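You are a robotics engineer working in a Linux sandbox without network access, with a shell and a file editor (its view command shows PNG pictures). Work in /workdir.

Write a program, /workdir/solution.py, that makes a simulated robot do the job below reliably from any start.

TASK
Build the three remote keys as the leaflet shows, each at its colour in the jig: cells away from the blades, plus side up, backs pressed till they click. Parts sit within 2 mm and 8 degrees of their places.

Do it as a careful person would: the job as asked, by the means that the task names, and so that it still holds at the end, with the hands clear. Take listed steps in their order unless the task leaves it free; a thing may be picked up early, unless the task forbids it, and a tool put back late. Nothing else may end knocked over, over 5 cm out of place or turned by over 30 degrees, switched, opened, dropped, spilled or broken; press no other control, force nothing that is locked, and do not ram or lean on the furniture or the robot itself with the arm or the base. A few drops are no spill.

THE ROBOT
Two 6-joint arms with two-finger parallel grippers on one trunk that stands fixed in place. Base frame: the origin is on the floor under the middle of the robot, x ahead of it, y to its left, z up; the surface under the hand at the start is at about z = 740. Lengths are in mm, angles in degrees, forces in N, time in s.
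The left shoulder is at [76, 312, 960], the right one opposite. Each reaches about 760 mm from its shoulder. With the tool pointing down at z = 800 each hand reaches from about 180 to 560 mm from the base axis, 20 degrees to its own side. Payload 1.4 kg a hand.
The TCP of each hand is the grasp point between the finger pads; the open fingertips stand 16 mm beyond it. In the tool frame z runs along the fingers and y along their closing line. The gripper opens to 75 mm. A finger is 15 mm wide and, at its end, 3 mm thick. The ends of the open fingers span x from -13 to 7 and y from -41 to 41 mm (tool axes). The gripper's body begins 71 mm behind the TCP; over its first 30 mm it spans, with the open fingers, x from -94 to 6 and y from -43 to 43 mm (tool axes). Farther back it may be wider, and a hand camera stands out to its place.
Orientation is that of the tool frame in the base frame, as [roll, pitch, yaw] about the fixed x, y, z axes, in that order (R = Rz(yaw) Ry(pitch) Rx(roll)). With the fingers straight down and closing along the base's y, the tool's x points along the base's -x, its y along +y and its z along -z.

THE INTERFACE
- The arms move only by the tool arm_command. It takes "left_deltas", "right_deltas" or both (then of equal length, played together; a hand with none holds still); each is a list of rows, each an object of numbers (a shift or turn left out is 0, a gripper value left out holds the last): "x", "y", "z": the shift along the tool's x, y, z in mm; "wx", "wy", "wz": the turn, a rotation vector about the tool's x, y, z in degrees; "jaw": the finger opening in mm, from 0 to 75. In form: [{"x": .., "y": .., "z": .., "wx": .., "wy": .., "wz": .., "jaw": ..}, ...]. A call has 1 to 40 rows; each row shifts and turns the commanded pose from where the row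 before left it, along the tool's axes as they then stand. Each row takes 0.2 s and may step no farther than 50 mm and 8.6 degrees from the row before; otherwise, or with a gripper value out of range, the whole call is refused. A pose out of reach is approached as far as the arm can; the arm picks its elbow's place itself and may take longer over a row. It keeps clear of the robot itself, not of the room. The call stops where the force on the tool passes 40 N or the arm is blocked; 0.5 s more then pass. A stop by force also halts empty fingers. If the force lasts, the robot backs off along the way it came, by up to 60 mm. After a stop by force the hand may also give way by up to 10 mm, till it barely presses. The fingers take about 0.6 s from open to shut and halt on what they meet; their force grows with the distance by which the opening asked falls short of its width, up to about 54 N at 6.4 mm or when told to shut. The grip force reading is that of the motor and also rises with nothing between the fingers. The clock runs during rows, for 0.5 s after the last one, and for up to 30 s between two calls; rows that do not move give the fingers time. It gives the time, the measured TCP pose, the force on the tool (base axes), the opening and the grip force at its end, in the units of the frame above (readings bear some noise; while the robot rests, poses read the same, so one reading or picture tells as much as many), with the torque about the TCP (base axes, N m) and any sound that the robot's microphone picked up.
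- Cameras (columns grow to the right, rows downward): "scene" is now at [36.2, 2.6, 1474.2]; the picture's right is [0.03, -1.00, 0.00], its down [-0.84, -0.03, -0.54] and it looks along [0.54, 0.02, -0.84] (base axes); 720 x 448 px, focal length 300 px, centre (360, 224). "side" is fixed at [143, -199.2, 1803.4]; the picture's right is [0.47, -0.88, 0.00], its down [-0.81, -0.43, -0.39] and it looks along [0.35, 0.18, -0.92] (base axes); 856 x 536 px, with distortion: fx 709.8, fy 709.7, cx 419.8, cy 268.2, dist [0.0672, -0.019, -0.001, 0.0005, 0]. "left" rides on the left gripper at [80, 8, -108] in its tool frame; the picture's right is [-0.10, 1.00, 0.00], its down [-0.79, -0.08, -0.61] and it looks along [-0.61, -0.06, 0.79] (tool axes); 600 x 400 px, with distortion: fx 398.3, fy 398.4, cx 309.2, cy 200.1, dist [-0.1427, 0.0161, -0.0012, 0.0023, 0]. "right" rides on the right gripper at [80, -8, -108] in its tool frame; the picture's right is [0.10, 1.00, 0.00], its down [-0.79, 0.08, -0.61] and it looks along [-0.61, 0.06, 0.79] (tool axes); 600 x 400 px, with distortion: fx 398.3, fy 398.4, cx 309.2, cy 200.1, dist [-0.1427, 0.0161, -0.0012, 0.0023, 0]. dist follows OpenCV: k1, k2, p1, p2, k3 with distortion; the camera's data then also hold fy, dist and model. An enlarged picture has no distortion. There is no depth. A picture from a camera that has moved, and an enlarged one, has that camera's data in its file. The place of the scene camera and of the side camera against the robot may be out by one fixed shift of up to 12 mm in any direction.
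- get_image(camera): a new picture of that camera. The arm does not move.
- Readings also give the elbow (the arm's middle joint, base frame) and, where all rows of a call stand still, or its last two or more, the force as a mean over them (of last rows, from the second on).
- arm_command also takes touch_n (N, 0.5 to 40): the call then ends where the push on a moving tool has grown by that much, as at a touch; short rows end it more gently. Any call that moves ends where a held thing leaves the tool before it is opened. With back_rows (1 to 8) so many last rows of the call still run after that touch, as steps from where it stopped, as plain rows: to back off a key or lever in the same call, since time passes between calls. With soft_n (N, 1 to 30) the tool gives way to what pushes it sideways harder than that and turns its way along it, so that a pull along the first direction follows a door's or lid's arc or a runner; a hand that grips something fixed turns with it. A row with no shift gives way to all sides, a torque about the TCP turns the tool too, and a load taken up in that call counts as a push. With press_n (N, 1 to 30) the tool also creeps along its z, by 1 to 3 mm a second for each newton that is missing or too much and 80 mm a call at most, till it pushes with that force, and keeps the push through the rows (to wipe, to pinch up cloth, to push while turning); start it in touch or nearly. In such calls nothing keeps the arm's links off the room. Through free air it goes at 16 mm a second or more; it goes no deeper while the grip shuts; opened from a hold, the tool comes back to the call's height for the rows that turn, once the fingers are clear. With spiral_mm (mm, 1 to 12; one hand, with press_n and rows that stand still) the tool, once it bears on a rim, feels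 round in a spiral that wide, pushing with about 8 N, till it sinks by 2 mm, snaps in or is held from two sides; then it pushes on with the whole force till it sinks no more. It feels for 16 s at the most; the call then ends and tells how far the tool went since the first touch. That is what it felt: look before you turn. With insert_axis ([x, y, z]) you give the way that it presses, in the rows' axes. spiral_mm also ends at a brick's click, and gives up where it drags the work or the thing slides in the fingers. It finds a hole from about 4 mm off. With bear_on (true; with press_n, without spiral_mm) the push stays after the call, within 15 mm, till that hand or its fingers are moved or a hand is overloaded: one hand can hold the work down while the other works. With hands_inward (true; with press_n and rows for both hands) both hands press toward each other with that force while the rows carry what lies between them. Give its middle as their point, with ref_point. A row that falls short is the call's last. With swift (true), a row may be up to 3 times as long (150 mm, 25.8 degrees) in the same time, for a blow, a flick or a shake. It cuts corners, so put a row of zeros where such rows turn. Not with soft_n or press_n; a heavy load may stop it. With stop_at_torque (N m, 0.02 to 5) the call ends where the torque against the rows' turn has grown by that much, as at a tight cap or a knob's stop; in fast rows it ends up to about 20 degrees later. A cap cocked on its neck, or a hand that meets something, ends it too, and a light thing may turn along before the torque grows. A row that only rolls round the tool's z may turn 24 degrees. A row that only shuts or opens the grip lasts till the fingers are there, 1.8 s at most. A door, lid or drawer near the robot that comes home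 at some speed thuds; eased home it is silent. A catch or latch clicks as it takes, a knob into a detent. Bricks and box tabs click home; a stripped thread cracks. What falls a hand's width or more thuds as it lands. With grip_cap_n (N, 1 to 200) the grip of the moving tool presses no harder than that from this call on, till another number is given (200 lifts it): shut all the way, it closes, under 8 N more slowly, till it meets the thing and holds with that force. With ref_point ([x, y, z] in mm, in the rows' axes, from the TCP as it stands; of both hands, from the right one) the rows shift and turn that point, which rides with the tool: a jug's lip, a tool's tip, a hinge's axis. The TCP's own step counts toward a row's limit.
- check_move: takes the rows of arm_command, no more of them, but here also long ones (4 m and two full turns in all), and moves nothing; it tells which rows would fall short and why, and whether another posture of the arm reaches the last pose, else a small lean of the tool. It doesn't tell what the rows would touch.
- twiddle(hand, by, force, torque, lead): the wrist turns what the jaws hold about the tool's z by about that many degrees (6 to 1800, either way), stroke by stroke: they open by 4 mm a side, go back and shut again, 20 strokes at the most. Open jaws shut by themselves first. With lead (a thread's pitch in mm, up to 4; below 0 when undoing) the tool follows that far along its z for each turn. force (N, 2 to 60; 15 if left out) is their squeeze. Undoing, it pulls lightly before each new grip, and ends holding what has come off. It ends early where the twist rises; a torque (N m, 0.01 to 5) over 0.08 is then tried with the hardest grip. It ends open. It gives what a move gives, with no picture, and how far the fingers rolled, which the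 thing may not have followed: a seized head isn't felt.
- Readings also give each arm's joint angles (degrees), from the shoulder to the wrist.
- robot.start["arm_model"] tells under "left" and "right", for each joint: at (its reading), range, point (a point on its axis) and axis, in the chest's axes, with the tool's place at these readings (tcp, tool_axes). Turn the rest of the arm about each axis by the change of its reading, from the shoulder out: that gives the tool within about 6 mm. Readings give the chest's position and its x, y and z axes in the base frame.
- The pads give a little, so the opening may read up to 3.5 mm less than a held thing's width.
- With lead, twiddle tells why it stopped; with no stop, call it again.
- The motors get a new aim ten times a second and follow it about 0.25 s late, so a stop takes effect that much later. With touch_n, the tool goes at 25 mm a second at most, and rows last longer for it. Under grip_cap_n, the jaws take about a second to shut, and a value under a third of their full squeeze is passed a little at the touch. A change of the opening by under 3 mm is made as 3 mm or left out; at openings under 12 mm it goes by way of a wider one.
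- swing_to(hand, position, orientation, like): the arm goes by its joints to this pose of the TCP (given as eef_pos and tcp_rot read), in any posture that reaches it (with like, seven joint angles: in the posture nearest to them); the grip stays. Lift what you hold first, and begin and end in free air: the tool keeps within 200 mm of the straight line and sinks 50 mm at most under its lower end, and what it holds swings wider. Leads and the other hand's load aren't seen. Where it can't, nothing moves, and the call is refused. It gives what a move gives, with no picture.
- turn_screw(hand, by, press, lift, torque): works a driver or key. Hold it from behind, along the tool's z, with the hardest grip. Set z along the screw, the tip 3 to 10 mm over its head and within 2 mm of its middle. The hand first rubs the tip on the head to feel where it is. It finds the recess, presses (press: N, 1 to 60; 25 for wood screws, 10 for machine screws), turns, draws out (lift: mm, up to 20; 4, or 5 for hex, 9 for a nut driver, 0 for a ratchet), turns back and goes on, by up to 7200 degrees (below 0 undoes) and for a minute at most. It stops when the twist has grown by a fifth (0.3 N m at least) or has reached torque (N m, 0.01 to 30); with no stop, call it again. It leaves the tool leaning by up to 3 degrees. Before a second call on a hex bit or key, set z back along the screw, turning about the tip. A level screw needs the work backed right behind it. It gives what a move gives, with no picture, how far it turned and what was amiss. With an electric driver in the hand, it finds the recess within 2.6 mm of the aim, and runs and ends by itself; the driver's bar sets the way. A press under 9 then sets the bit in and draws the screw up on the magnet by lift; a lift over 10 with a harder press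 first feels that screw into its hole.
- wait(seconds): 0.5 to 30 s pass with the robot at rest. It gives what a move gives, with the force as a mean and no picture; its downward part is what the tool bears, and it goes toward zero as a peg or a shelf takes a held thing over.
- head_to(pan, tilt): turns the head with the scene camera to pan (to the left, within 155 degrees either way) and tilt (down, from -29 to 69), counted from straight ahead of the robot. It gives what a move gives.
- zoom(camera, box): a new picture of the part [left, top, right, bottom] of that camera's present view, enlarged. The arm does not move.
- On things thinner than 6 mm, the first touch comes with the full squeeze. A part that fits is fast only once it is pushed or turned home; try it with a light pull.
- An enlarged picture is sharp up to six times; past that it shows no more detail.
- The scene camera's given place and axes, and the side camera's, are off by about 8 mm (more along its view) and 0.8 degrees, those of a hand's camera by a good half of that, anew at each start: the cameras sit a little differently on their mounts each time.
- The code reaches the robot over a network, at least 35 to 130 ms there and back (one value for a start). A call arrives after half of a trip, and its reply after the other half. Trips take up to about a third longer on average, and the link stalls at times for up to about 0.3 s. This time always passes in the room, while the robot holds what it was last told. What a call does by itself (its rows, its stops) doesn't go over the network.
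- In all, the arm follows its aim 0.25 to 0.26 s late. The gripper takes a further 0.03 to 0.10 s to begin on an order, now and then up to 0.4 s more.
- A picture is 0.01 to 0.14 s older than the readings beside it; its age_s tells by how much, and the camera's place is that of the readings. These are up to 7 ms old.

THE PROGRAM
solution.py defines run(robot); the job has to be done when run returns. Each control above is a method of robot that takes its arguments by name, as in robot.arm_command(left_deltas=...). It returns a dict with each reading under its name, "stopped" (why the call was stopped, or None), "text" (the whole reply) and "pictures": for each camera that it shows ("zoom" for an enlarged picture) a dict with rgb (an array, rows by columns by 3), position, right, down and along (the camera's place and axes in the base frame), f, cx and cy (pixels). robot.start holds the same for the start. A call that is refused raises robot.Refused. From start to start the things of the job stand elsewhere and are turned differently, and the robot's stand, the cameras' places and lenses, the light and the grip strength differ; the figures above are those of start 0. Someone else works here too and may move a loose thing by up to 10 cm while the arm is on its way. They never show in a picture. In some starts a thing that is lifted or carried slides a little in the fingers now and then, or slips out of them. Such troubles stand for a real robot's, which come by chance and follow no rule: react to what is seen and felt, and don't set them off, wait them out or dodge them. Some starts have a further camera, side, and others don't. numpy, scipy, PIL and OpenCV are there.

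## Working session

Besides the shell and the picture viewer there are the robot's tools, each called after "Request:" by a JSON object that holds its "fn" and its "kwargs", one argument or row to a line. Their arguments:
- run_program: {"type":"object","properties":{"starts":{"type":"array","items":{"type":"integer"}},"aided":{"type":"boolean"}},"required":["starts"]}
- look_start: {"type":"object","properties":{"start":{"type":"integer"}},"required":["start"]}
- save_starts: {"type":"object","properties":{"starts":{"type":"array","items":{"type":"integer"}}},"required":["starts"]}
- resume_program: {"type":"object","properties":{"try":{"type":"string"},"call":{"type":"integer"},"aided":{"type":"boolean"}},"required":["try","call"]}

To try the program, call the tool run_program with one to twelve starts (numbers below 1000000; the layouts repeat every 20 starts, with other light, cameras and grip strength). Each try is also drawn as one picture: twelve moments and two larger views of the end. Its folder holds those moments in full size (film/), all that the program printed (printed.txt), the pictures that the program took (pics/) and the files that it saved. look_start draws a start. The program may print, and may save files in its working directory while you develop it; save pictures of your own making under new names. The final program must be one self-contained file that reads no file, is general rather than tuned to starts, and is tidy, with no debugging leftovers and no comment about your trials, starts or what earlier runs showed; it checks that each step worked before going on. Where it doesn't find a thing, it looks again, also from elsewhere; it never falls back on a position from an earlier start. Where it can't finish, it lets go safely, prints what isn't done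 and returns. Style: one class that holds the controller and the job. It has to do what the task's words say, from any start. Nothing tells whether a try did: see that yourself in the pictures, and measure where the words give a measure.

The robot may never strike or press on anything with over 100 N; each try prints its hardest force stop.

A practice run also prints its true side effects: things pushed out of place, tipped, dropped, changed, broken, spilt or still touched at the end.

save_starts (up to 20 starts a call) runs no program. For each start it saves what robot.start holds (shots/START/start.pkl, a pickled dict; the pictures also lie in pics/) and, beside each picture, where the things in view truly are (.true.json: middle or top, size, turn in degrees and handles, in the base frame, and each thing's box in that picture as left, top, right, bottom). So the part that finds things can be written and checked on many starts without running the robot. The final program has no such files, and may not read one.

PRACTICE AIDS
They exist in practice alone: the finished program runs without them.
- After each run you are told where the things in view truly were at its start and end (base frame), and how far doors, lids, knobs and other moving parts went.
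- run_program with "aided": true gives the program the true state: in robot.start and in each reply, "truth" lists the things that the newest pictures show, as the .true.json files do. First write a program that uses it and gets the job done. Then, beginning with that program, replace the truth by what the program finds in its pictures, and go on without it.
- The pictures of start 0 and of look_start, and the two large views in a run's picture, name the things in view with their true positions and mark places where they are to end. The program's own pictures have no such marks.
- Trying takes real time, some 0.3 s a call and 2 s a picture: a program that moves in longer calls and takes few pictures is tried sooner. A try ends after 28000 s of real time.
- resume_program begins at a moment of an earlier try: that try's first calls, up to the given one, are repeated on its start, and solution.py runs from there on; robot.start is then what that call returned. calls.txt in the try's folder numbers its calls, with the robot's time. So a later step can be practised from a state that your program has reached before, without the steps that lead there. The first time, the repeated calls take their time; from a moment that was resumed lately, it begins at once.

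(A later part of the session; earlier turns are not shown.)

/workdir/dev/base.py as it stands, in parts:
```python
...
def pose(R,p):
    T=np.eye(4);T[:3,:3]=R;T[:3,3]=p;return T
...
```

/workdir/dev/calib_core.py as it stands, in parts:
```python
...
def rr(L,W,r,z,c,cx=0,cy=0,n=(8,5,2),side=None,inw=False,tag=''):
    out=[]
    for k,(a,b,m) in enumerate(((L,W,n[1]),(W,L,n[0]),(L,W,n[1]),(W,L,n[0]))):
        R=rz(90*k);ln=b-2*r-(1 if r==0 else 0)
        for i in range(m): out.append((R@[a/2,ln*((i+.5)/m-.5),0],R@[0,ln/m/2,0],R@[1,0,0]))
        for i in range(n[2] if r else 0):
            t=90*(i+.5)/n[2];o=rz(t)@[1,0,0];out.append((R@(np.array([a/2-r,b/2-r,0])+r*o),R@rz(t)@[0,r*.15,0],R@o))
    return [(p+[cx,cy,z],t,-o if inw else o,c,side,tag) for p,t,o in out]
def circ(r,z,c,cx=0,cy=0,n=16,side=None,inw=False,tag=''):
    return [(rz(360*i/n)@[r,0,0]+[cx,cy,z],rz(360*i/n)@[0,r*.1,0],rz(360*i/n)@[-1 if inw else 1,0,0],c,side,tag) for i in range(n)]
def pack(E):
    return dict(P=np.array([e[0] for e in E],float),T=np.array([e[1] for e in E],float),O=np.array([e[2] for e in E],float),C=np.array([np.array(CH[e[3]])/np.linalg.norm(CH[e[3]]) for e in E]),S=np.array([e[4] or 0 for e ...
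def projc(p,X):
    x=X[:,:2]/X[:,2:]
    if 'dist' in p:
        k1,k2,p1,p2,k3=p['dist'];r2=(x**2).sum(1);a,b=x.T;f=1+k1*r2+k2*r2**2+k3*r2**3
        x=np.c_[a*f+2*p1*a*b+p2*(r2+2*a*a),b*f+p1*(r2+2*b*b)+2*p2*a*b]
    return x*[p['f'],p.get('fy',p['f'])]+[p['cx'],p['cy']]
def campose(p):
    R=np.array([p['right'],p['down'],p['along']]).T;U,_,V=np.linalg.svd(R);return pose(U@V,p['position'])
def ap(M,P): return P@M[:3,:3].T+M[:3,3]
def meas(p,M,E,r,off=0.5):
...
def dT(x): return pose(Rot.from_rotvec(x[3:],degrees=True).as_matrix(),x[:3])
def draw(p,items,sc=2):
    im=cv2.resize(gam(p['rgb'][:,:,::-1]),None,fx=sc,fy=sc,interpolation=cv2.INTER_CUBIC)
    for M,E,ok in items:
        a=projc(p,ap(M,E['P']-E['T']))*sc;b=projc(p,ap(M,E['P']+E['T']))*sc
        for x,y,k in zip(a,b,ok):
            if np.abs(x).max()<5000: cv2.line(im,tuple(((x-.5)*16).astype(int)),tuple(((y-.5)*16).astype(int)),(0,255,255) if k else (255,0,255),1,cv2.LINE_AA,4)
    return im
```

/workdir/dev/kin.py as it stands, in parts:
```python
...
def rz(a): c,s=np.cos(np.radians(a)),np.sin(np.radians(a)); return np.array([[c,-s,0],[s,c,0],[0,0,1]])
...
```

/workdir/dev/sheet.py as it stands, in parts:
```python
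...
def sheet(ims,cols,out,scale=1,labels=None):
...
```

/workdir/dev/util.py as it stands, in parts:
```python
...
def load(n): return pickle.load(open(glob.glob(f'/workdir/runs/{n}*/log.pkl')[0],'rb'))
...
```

View /workdir/view/a.png

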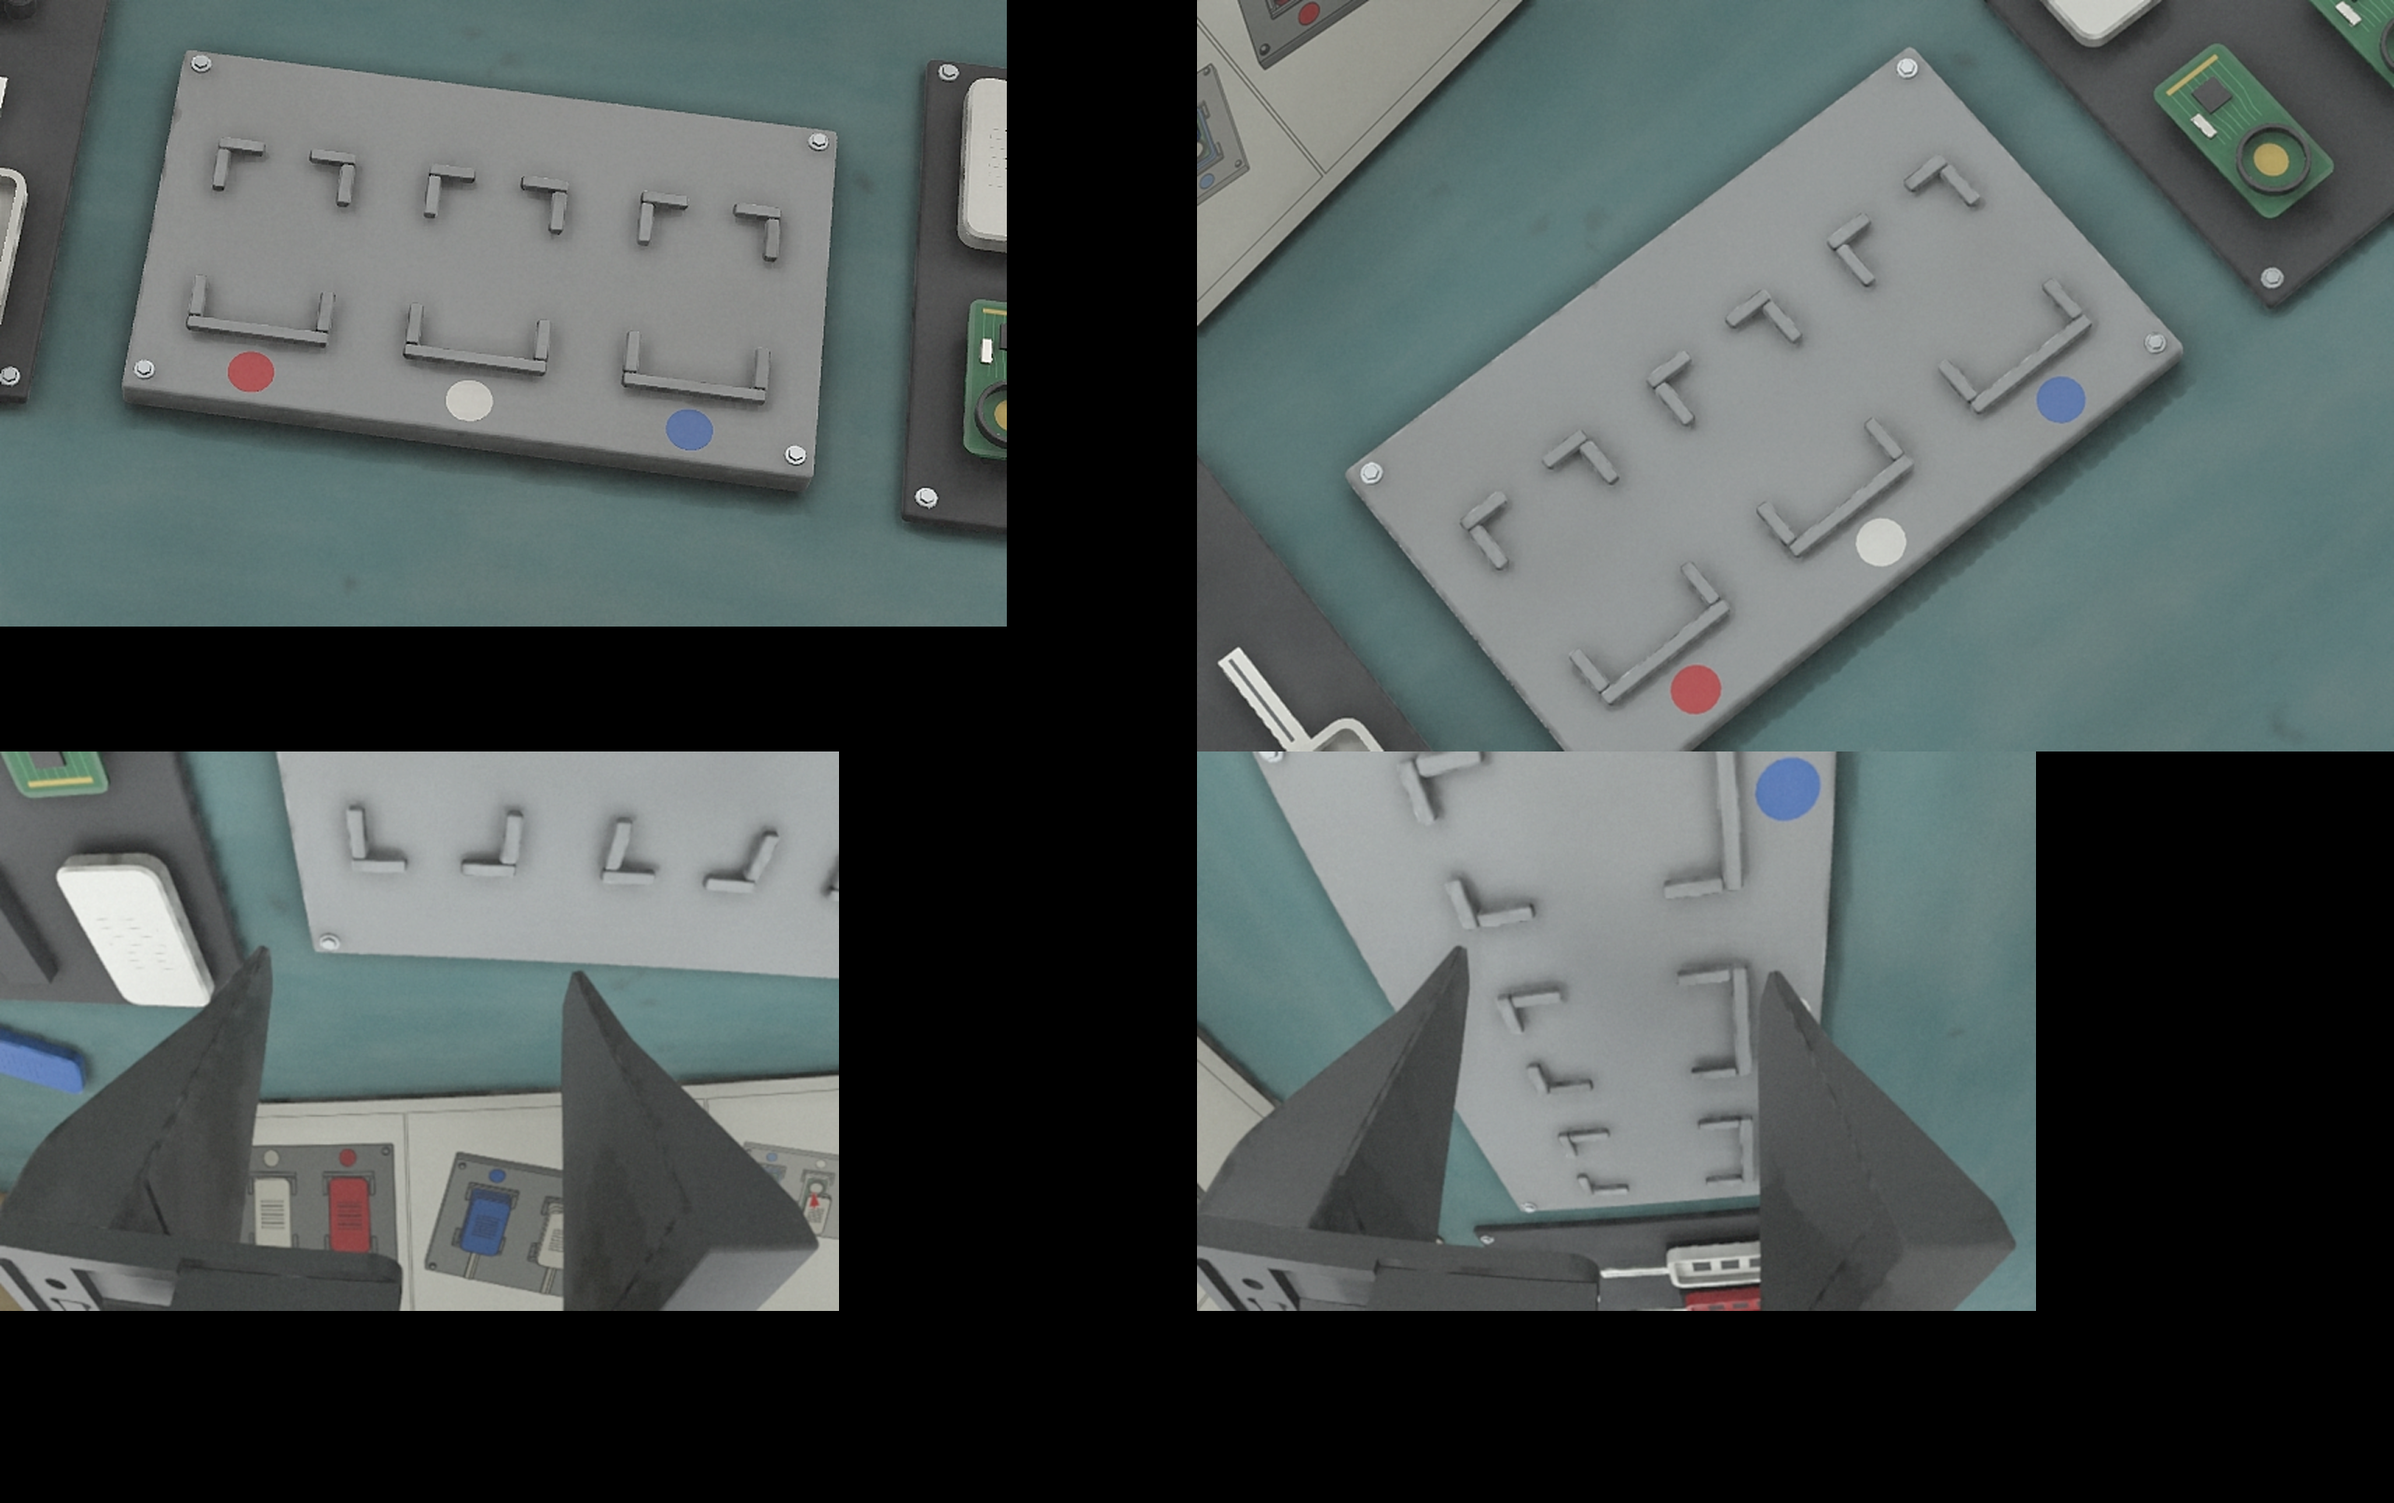

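```bash
cd /workdir; cat > dev/calib1.py <<'EOF'
from calib_core import *
from scipy.sparse import lil_matrix
L=load('004')
S=dict(pitch=75.5,dotx=-53,dotr=8,jL=140,jW=236,jx=4,jsx=6,jsr=3.4,jsz=.8,bz=4,bw=3.4,bix=37,biy=22,bl=15.5,bsx=27,bfy=16,bfl=15.5,bnl=47.5,
  tL=188,tW=188,tL2=188,tW2=188,
  sL=68,sW=38,sr=7,siL=62,siW=32,sir=4,sh=8,sf=2,pL=10.5,pW=18,pp=16,pc=0,
  oL=61,oW=31,orr=4,oz=3,ringx=-14,ro=12.5,ri=10.7,rz=7,gr=5.7,stx=26,stW=22,stL=2,chx=16,chs=10,chz=4,
  kL=68,kW=38,kr=7,kz=8,kL2=66,kW2=36,cr=10,cz=3)
def models(S):
    g=type('g',(),S);M={}
    E=[]
    for y,c in ((g.pitch,'red'),(0,'white'),(-g.pitch,'blue')):
        E+=circ(g.dotr,0,c,g.dotx,y,tag='dot')
        for s in(1,-1):
            for x in (g.bsx,-g.bsx): E+=rr(g.bl,g.bw,0,g.bz,'light',x,y+s*g.biy,(2,1,0),tag='br')
            E+=rr(g.bw,g.bfl,0,g.bz,'light',g.bix,y+s*g.bfy,(1,2,0),tag='br')
        E+=rr(g.bw,g.bnl,0,g.bz,'light',-g.bix,y,(1,5,0),tag='br')
    E+=rr(g.jL,g.jW,0,-.5,'grey',g.jx,0,(14,24,0),side=-1,tag='out')
    E+=rr(g.jL,g.jW,0,-12,'grey',g.jx,0,(14,24,0),side=1,tag='low')
    for a in(1,-1):
        for b in(1,-1):E+=circ(g.jsr,g.jsz,'light',g.jx+a*(g.jL/2-g.jsx),b*(g.jW/2-g.jsx),8,tag='screw')
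    M['jig']=pack(E)
    for nm,l,w in(('trayl',g.tL,g.tW),('trayr',g.tL2,g.tW2)):
        E=rr(l,w,0,-.5,'tray',0,0,(18,18,0),side=-1,tag='out')
        for a in(1,-1):
            for b in(1,-1):E+=circ(g.jsr,g.jsz,'light',a*(l/2-g.jsx),b*(w/2-g.jsx),8,tag='screw')
        M[nm]=pack(E)
    for c in('red','white','blue'):
        E=rr(g.sL,g.sW,g.sr,g.sh,c,side=-1,tag='rim')+rr(g.sL,g.sW,g.sr,0,c,side=1,tag='low')+rr(g.sL,g.sW,g.sr,g.sh,c+'l',side=1,tag='crease')+rr(g.siL,g.siW,g.sir,g.sh,c+'l',inw=True,tag='in')
        for i in(-1,0,1):E+=rr(g.pL,g.pW,0,g.sf,c,g.pc+i*g.pp,0,(2,3,0),inw=True,tag='pad')
        M['shell'+c]=pack(E)
        M['back'+c]=pack(rr(g.kL,g.kW,g.kr,g.kz,c,side=-1,tag='rim')+rr(g.kL,g.kW,g.kr,0,c,side=1,tag='low')+rr(g.kL2,g.kW2,g.kr-1,9,c+'l',side=1,tag='crease'))
    M['board']=pack(rr(g.oL,g.oW,g.orr,g.oz,'green',side=-1,tag='rim')+circ(g.gr,g.oz,'gold',g.ringx,tag='gold')+rr(g.stL,g.stW,0,g.oz,'gold',g.stx,0,(1,4,0),tag='strip')+circ(g.ro,g.rz,'ring',g.ringx,n=24,side=-1,tag='ro')+circ(g.ri,g.rz,'ring',g.ringx,n=24,side=-1,inw=True,tag='ri')+circ(g.ro,g.oz,'ring',g.ringx,n=24,side=1,tag='ro0')+circ(g.ri,g.oz,'ring',g.ringx,n=24,side=1,inw=True,tag='ri0')+rr(g.chs,g.chs,0,g.chz,'ring',g.chx,0,(2,2,0),side=-1,tag='chip'))
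    M['cell']=pack(circ(g.cr,g.cz,'light',n=24,side=-1))
    return M
def P(x,y,z,yaw=0):return pose(rz(yaw),[x,y,z])
def shell(x,y,a): return P(x,y,755,a)@P(-20,0,0)
B=[['jig',P(490,-13,752),None],['trayl',P(526,234,746),None],['trayr',P(523,-259,746),None],['shellred',shell(489,237,3),1],['shellwhite',shell(493,167,0),1],['shellblue',shell(489,297,1),1],
 ['board',P(478,-195,755),1],['board',P(478,-259,755),1],['board',P(481,-319,755,-2),1],['backwhite',P(568,-195,749),1],['backred',P(568,-407,740,84),1],['backblue',P(668,-314,740,67),1],['cell',P(572,281,746),1],['cell',P(575,240,746),1]]
groups=[[1,2,3,4],[6,7,8,9]]+[[i,i+1] for i in (10,12,14,16,18,20,22)]
skip={8:[3]}
def shiftsearch(p,C,Ms,R=90):
    img=cv2.GaussianBlur(p['rgb'].astype(np.float32),(0,0),2.5);gx=cv2.Sobel(img,-1,1,0)/8;gy=cv2.Sobel(img,-1,0,1)/8
    sc=np.zeros((R+1,R+1));H,W=img.shape[:2];d=np.arange(-R,R+1,2)
    for nm,T,_ in B:
        E=Ms[nm];M=np.linalg.inv(C)@T;X=ap(M,E['P']);u=projc(p,X);o=projc(p,ap(M,E['P']+.1*E['O']))-u;o/=np.linalg.norm(o,axis=1)[:,None]
        f=-((E['O']@M[:3,:3].T)*X).sum(1);ok=(X[:,2]>20)&(np.abs(X[:,:2]/X[:,2:])<1.1).all(1)&(E['S']*f>=0)&(u>0).all(1)&(u<[W,H]).all(1)
        for a,n,c in zip(u[ok],o[ok],E['C'][ok]):
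            ys=np.clip(int(a[1])+d,0,H-1);xs=np.clip(int(a[0])+d,0,W-1);sc+=np.tanh(-(gx[np.ix_(ys,xs)]*n[0]+gy[np.ix_(ys,xs)]*n[1])@c/3)
    i,j=np.unravel_index(sc.argmax(),sc.shape);return C@dT(np.degrees([0,0,0,d[i]/p['f'],-d[j]/p['f'],0]))
Ms=models(S);C=[]
for g in groups:
    p=L[g[1] if len(g)>2 else g[0]];C.append(shiftsearch(p,campose(p),Ms))
keys=list(S);B0=[b[1].copy() for b in B]
def step(r,shape,bodies):
    global S,C
    Ms=models(S);obs=[]
    for gi,g in enumerate(groups):
        for k in g:
            for bi,(nm,T,_) in enumerate(B):
                if bi in skip.get(gi,[]):continue
                M=np.linalg.inv(C[gi])@T
                if M[2,3]<20 or np.abs(M[:2,3]/M[2,3]).max()>1.3:continue
                ok,u,n,w=meas(L[k],M,Ms[nm],r)
                if ok.any():obs.append((gi,k,bi,ok,u[ok],n[ok],np.minimum(w[ok]/12,1)))
    nc,nb=len(C),len(B)
    def res(x,Ms):
        return [((projc(L[k],ap(np.linalg.inv(C[gi]@dT(x[6*gi:6*gi+6]))@B[bi][1]@dT(x[6*(nc+bi):6*(nc+bi)+6]),Ms[B[bi][0]]['P'][ok]))-u)*n).sum(1) for gi,k,bi,ok,u,n,w in obs]
    N=6*(nc+nb);r0=np.concatenate(res(np.zeros(N),Ms));J=np.zeros((len(r0),N+len(keys)))
    gi_=np.concatenate([[o[0]]*len(o[4]) for o in obs]);bi_=np.concatenate([[o[2]]*len(o[4]) for o in obs]);w=np.concatenate([o[6] for o in obs])
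    for j in range(6):
        x=np.zeros(N);x[j:6*nc:6]=1e-3;J[np.arange(len(r0)),6*gi_+j]=(np.concatenate(res(x,Ms))-r0)/1e-3
        x=np.zeros(N);x[6*nc+j::6]=1e-3;J[np.arange(len(r0)),6*(nc+bi_)+j]=(np.concatenate(res(x,Ms))-r0)/1e-3
    if shape:
        for j,k in enumerate(keys):J[:,N+j]=(np.concatenate(res(np.zeros(N),models({**S,k:S[k]+1e-3})))-r0)/1e-3
    H=np.zeros(N+len(keys));g0=H.copy();H[:6*nc]=1e-3;H[N:]=.3
    for bi,(nm,T,tr) in enumerate(B):
        D=np.linalg.inv(B0[bi])@T;e=np.r_[D[:3,3],Rot.from_matrix(D[:3,:3]).as_rotvec(degrees=True)]
        sg=np.array([.2,.2,.01,.003,.003,.5] if tr else [30,30,.01,.003,.003,5])
        if not bodies and tr: sg=sg*.05
        if nm.startswith('back'): sg[2]=.3
        H[6*(nc+bi):6*(nc+bi)+6]=1/sg**2;g0[6*(nc+bi):6*(nc+bi)+6]=e/sg**2
    x=np.zeros(len(H))
    for it in range(8):
        e=r0+J@x;ww=w/(1+(e/(r/6))**2)**2
        x=-np.linalg.solve(J.T@(J*ww[:,None])+np.diag(H),J.T@(ww*r0)+g0)
    C=[c@dT(x[6*i:6*i+6]) for i,c in enumerate(C)]
    for bi in range(nb):B[bi][1]=B[bi][1]@dT(x[6*(nc+bi):6*(nc+bi)+6])
    S={k:S[k]+x[N+j] for j,k in enumerate(keys)};print(r,len(e),np.median(np.abs(e)))
    return obs
for r,s,bo in [(24,0,0),(20,0,0),(16,0,0),(12,0,0),(12,0,1),(8,1,1),(8,1,1),(6,1,1),(5,1,1),(4,1,1),(3,1,1),(3,1,1),(3,1,1)]: obs=step(r,s,bo)
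print({k:round(float(v),2) for k,v in S.items()})
for b in B:print(b[0],b[1][:3,3],Rot.from_matrix(b[1][:3,:3]).as_rotvec(degrees=True))
for g,c in zip(groups,C):
    c0=campose(L[g[0]]);print(g,c[:3,3]-c0[:3,3],Rot.from_matrix(c[:3,:3]@c0[:3,:3].T).as_rotvec(degrees=True))
Ms=models(S)
sheet([draw(L[k],[(np.linalg.inv(C[gi])@B[bi][1],Ms[B[bi][0]],ok) for gi,kk,bi,ok,*_ in obs if kk==k],1) for k in (1,2,3,7,13,17,18,20,22)],3,'/workdir/view/a.png')
pickle.dump((S,B,C),open('/workdir/dev/calib1.pkl','wb'))
EOF
cd dev; time python3 calib1.py
```

```text
24 4507 4.263729100626666
20 4829 1.306313700996262
16 4939 0.9041594657551365
12 4931 0.7700855012115623
12 4961 0.6737298008307869
8 4843 0.21168695349567934
8 5001 0.2038495241567018
6 5013 0.17912797092580823
5 4946 0.16140463711524908
4 4861 0.14321250753317946
3 4670 0.12822731531217524
3 4654 0.12439239996641974
3 4649 0.12536474334908493
{'pitch': 75.02, 'dotx': -52.09, 'dotr': 7.92, 'jL': 140.88, 'jW': 235.12, 'jx': 6.92, 'jsx': 6.41, 'jsr': 3.53, 'jsz': 1.09, 'bz': 3.13, 'bw': 3.8, 'bix': 37.12, 'biy': 22.11, 'bl': 15.35, 'bsx': 26.33, 'bfy': 16.34, 'bfl': 15.19, 'bnl': 47.88, 'tL': 188.98, 'tW': 189.0, 'tL2': 188.66, 'tW2': 188.45, 'sL': 68.28, 'sW': 38.19, 'sr': 7.39, 'siL': 61.97, 'siW': 31.95, 'sir': 4.24, 'sh': 7.36, 'sf': 2.39, 'pL': 10.52, 'pW': 18.52, 'pp': 16.03, 'pc': -0.01, 'oL': 60.75, 'oW': 30.65, 'orr': 4.36, 'oz': 3.05, 'ringx': -14.9, 'ro': 12.43, 'ri': 10.53, 'rz': 3.25, 'gr': 5.17, 'stx': 26.09, 'stW': 21.7, 'stL': 1.73, 'chx': 15.29, 'chs': 11.38, 'chz': 4.08, 'kL': 67.25, 'kW': 37.71, 'kr': 7.3, 'kz': 8.07, 'kL2': 66.23, 'kW2': 35.94, 'cr': 10.03, 'cz': 2.63}
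jig [497.82 -14.05 752.  ] [-0.    0.    0.01]
trayl [522.65 231.12 746.  ] [ 0.   -0.    0.04]
trayr [ 522.7  -258.84  746.  ] [-0.   -0.    0.01]
shellred [469.   235.95 755.  ] [ 0.  -0.   3.3]
shellwhite [472.96 167.1  755.  ] [ 0.   -0.   -0.01]
shellblue [469.08 296.62 755.  ] [ 0.   -0.    1.43]
board [ 477.75 -195.    755.  ] [ 0.    0.   -0.04]
board [ 477.75 -258.95  755.  ] [-0.    0.    0.06]
board [ 481.57 -318.82  755.  ] [ 0.    0.   -1.71]
backwhite [ 568.04 -195.01  749.45] [ 0.   -0.    0.04]
backred [ 568.02 -407.23  740.19] [ 0.   -0.   84.33]
backblue [ 667.84 -314.01  739.9 ] [-0.  -0.  66.9]
cell [572.17 281.   746.  ] [ 0. -0. -0.]
cell [574.84 239.96 746.  ] [-0.  0. -0.]
[1, 2, 3, 4] [ 0.09 -3.19 -8.24] [-0.51  0.73  0.29]
[6, 7, 8, 9] [ 3.37 -4.69 -3.4 ] [-0.42 -0.27 -0.05]
[10, 11] [ 4.02 11.65 -4.82] [-3.    1.37 -4.85]
[12, 13] [ 5.61 11.4  -5.44] [-4.36  1.03 -4.11]
[14, 15] [-4.57 -2.25 -2.2 ] [3.59 0.07 0.53]
[16, 17] [-6.09  6.1   0.16] [-3.77  1.   -4.8 ]
[18, 19] [ 7.48  9.26 -4.94] [-1.88  0.94 -5.09]
[20, 21] [27.54  5.88  0.37] [-4.1   4.12  0.3 ]
[22, 23] [3.21 8.73 1.18] [ 0.26  2.07 -3.61]
real	0m21.527s
user	0m22.907s
sys	0m0.276s
```

View /workdir/view/a.png

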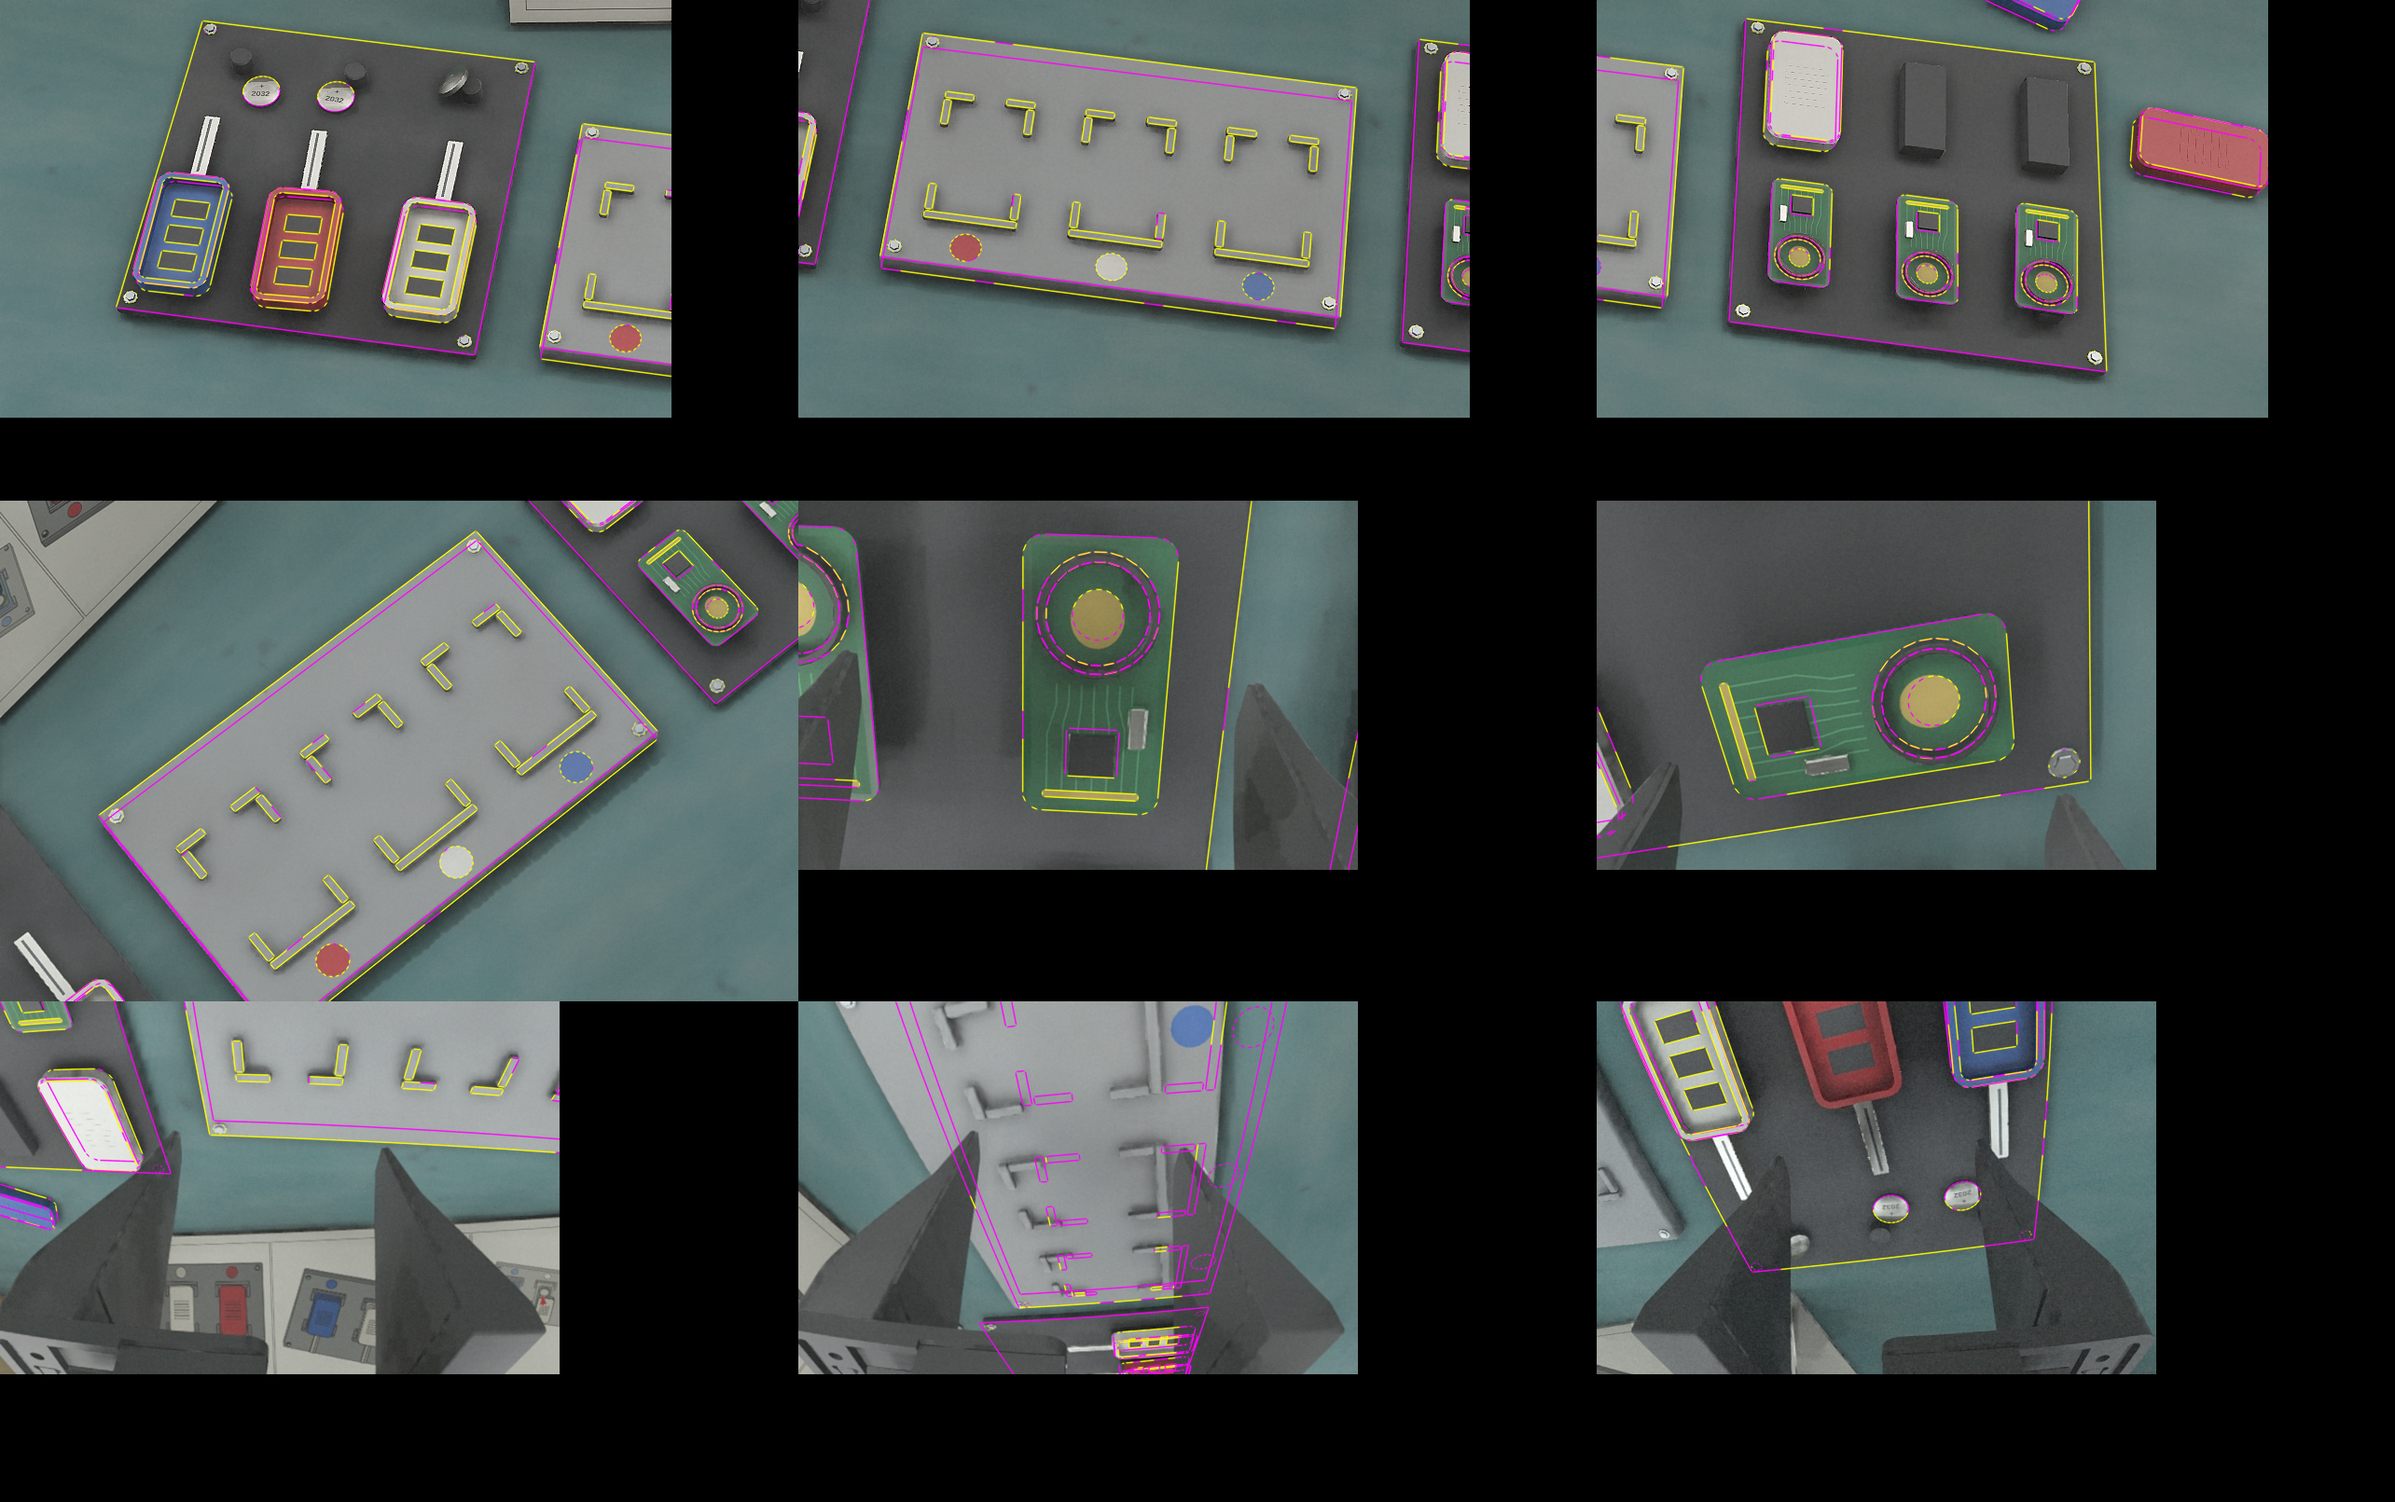

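```bash
cd /workdir/dev; python3 - <<'EOF'
import re
s=open('calib1.py').read()
s=s.replace("(10,12,14,16,18,20,22)","(10,12,16,18,22)").replace("skip={8:[3]}","skip={6:[3]}")
s=s.replace("pitch=75.5,dotx=-53,dotr=8,jL=140,jW=236,jx=4,jsx=6,jsr=3.4,jsz=.8,bz=4,bw=3.4,bix=37,biy=22,bl=15.5,bsx=27,bfy=16,bfl=15.5,bnl=47.5","pitch=75,dotx=-52,dotr=8,jL=141,jW=235,jx=7,jsx=6.4,jsr=3.5,jsz=1.1,bz=3.1,bw=3.8,bix=37.1,biy=22.1,bl=15.4,bsx=26.3,bfy=16.3,bfl=15.2,bnl=47.9,gx=-14,rz0=3")
s=s.replace("circ(g.gr,g.oz,'gold',g.ringx","circ(g.gr,g.oz,'gold',g.gx").replace("P(490,-13,752)","P(497.8,-14,752)").replace("P(526,234,746)","P(522.7,231.1,746)").replace("P(523,-259,746)","P(522.7,-258.9,746)")
s=s.replace("circ(g.ro,g.oz,","circ(g.ro,g.rz0,").replace("circ(g.ri,g.oz,","circ(g.ri,g.rz0,")
s=s.replace("(1,2,3,7,13,17,18,20,22)],3","(13,17,11,8)],2").replace("if kk==k],1)","if kk==k],2)")
s=s.replace("[(24,0,0),(20,0,0),(16,0,0),(12,0,0),(12,0,1),(8,1,1),(8,1,1),","[(24,0,0),(20,0,0),(16,0,0),(12,0,0),(12,0,1),(12,1,1),(12,1,1),(12,1,1),(8,1,1),")
open('calib2.py','w').write(s)
EOF
python3 calib2.py | tail -24 | grep -v "^shell\|^back\|^cell"
```

```text
3 4426 0.13081763251216544
3 4391 0.12930750052262882
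{'pitch': 75.02, 'dotx': -52.07, 'dotr': 7.91, 'jL': 140.89, 'jW': 235.13, 'jx': 6.92, 'jsx': 6.43, 'jsr': 3.53, 'jsz': 1.14, 'bz': 3.13, 'bw': 3.77, 'bix': 37.11, 'biy': 22.1, 'bl': 15.37, 'bsx': 26.33, 'bfy': 16.34, 'bfl': 15.16, 'bnl': 47.84, 'gx': -13.85, 'rz0': 3.18, 'tL': 189.02, 'tW': 189.0, 'tL2': 188.72, 'tW2': 188.54, 'sL': 68.27, 'sW': 38.18, 'sr': 7.38, 'siL': 61.97, 'siW': 31.95, 'sir': 4.25, 'sh': 7.35, 'sf': 2.37, 'pL': 10.52, 'pW': 18.52, 'pp': 16.02, 'pc': -0.01, 'oL': 60.97, 'oW': 30.68, 'orr': 4.43, 'oz': 2.91, 'ringx': -14.88, 'ro': 12.49, 'ri': 10.45, 'rz': 3.11, 'gr': 5.65, 'stx': 26.19, 'stW': 21.72, 'stL': 1.74, 'chx': 15.36, 'chs': 11.4, 'chz': 4.0, 'kL': 67.05, 'kW': 37.61, 'kr': 6.73, 'kz': 8.22, 'kL2': 69.8, 'kW2': 35.94, 'cr': 10.02, 'cz': 2.64}
jig [497.81 -14.01 752.  ] [0.   0.   0.01]
trayl [522.59 231.11 746.  ] [ 0.   -0.    0.04]
trayr [ 522.69 -258.76  746.  ] [-0.    0.    0.02]
board [ 477.74 -194.98  755.  ] [-0.   -0.    0.02]
board [ 477.75 -258.95  755.  ] [ 0.   -0.    0.05]
board [ 481.58 -318.81  755.  ] [ 0.   -0.   -1.78]
[1, 2, 3, 4] [ 0.14 -3.04 -8.27] [-0.52  0.73  0.28]
[6, 7, 8, 9] [ 3.46 -4.48 -3.54] [-0.44 -0.26 -0.05]
[10, 11] [ 4.08 11.72 -4.74] [-3.    1.39 -4.84]
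[12, 13] [ 5.65 11.33 -5.39] [-4.33  1.04 -4.08]
[16, 17] [-6.24 -2.16 -5.44] [ 0.2   0.03 -2.69]
[18, 19] [ 7.54  9.37 -4.95] [-1.89  0.95 -5.11]
[22, 23] [3.21 8.66 1.18] [ 0.29  2.08 -3.6 ]
```

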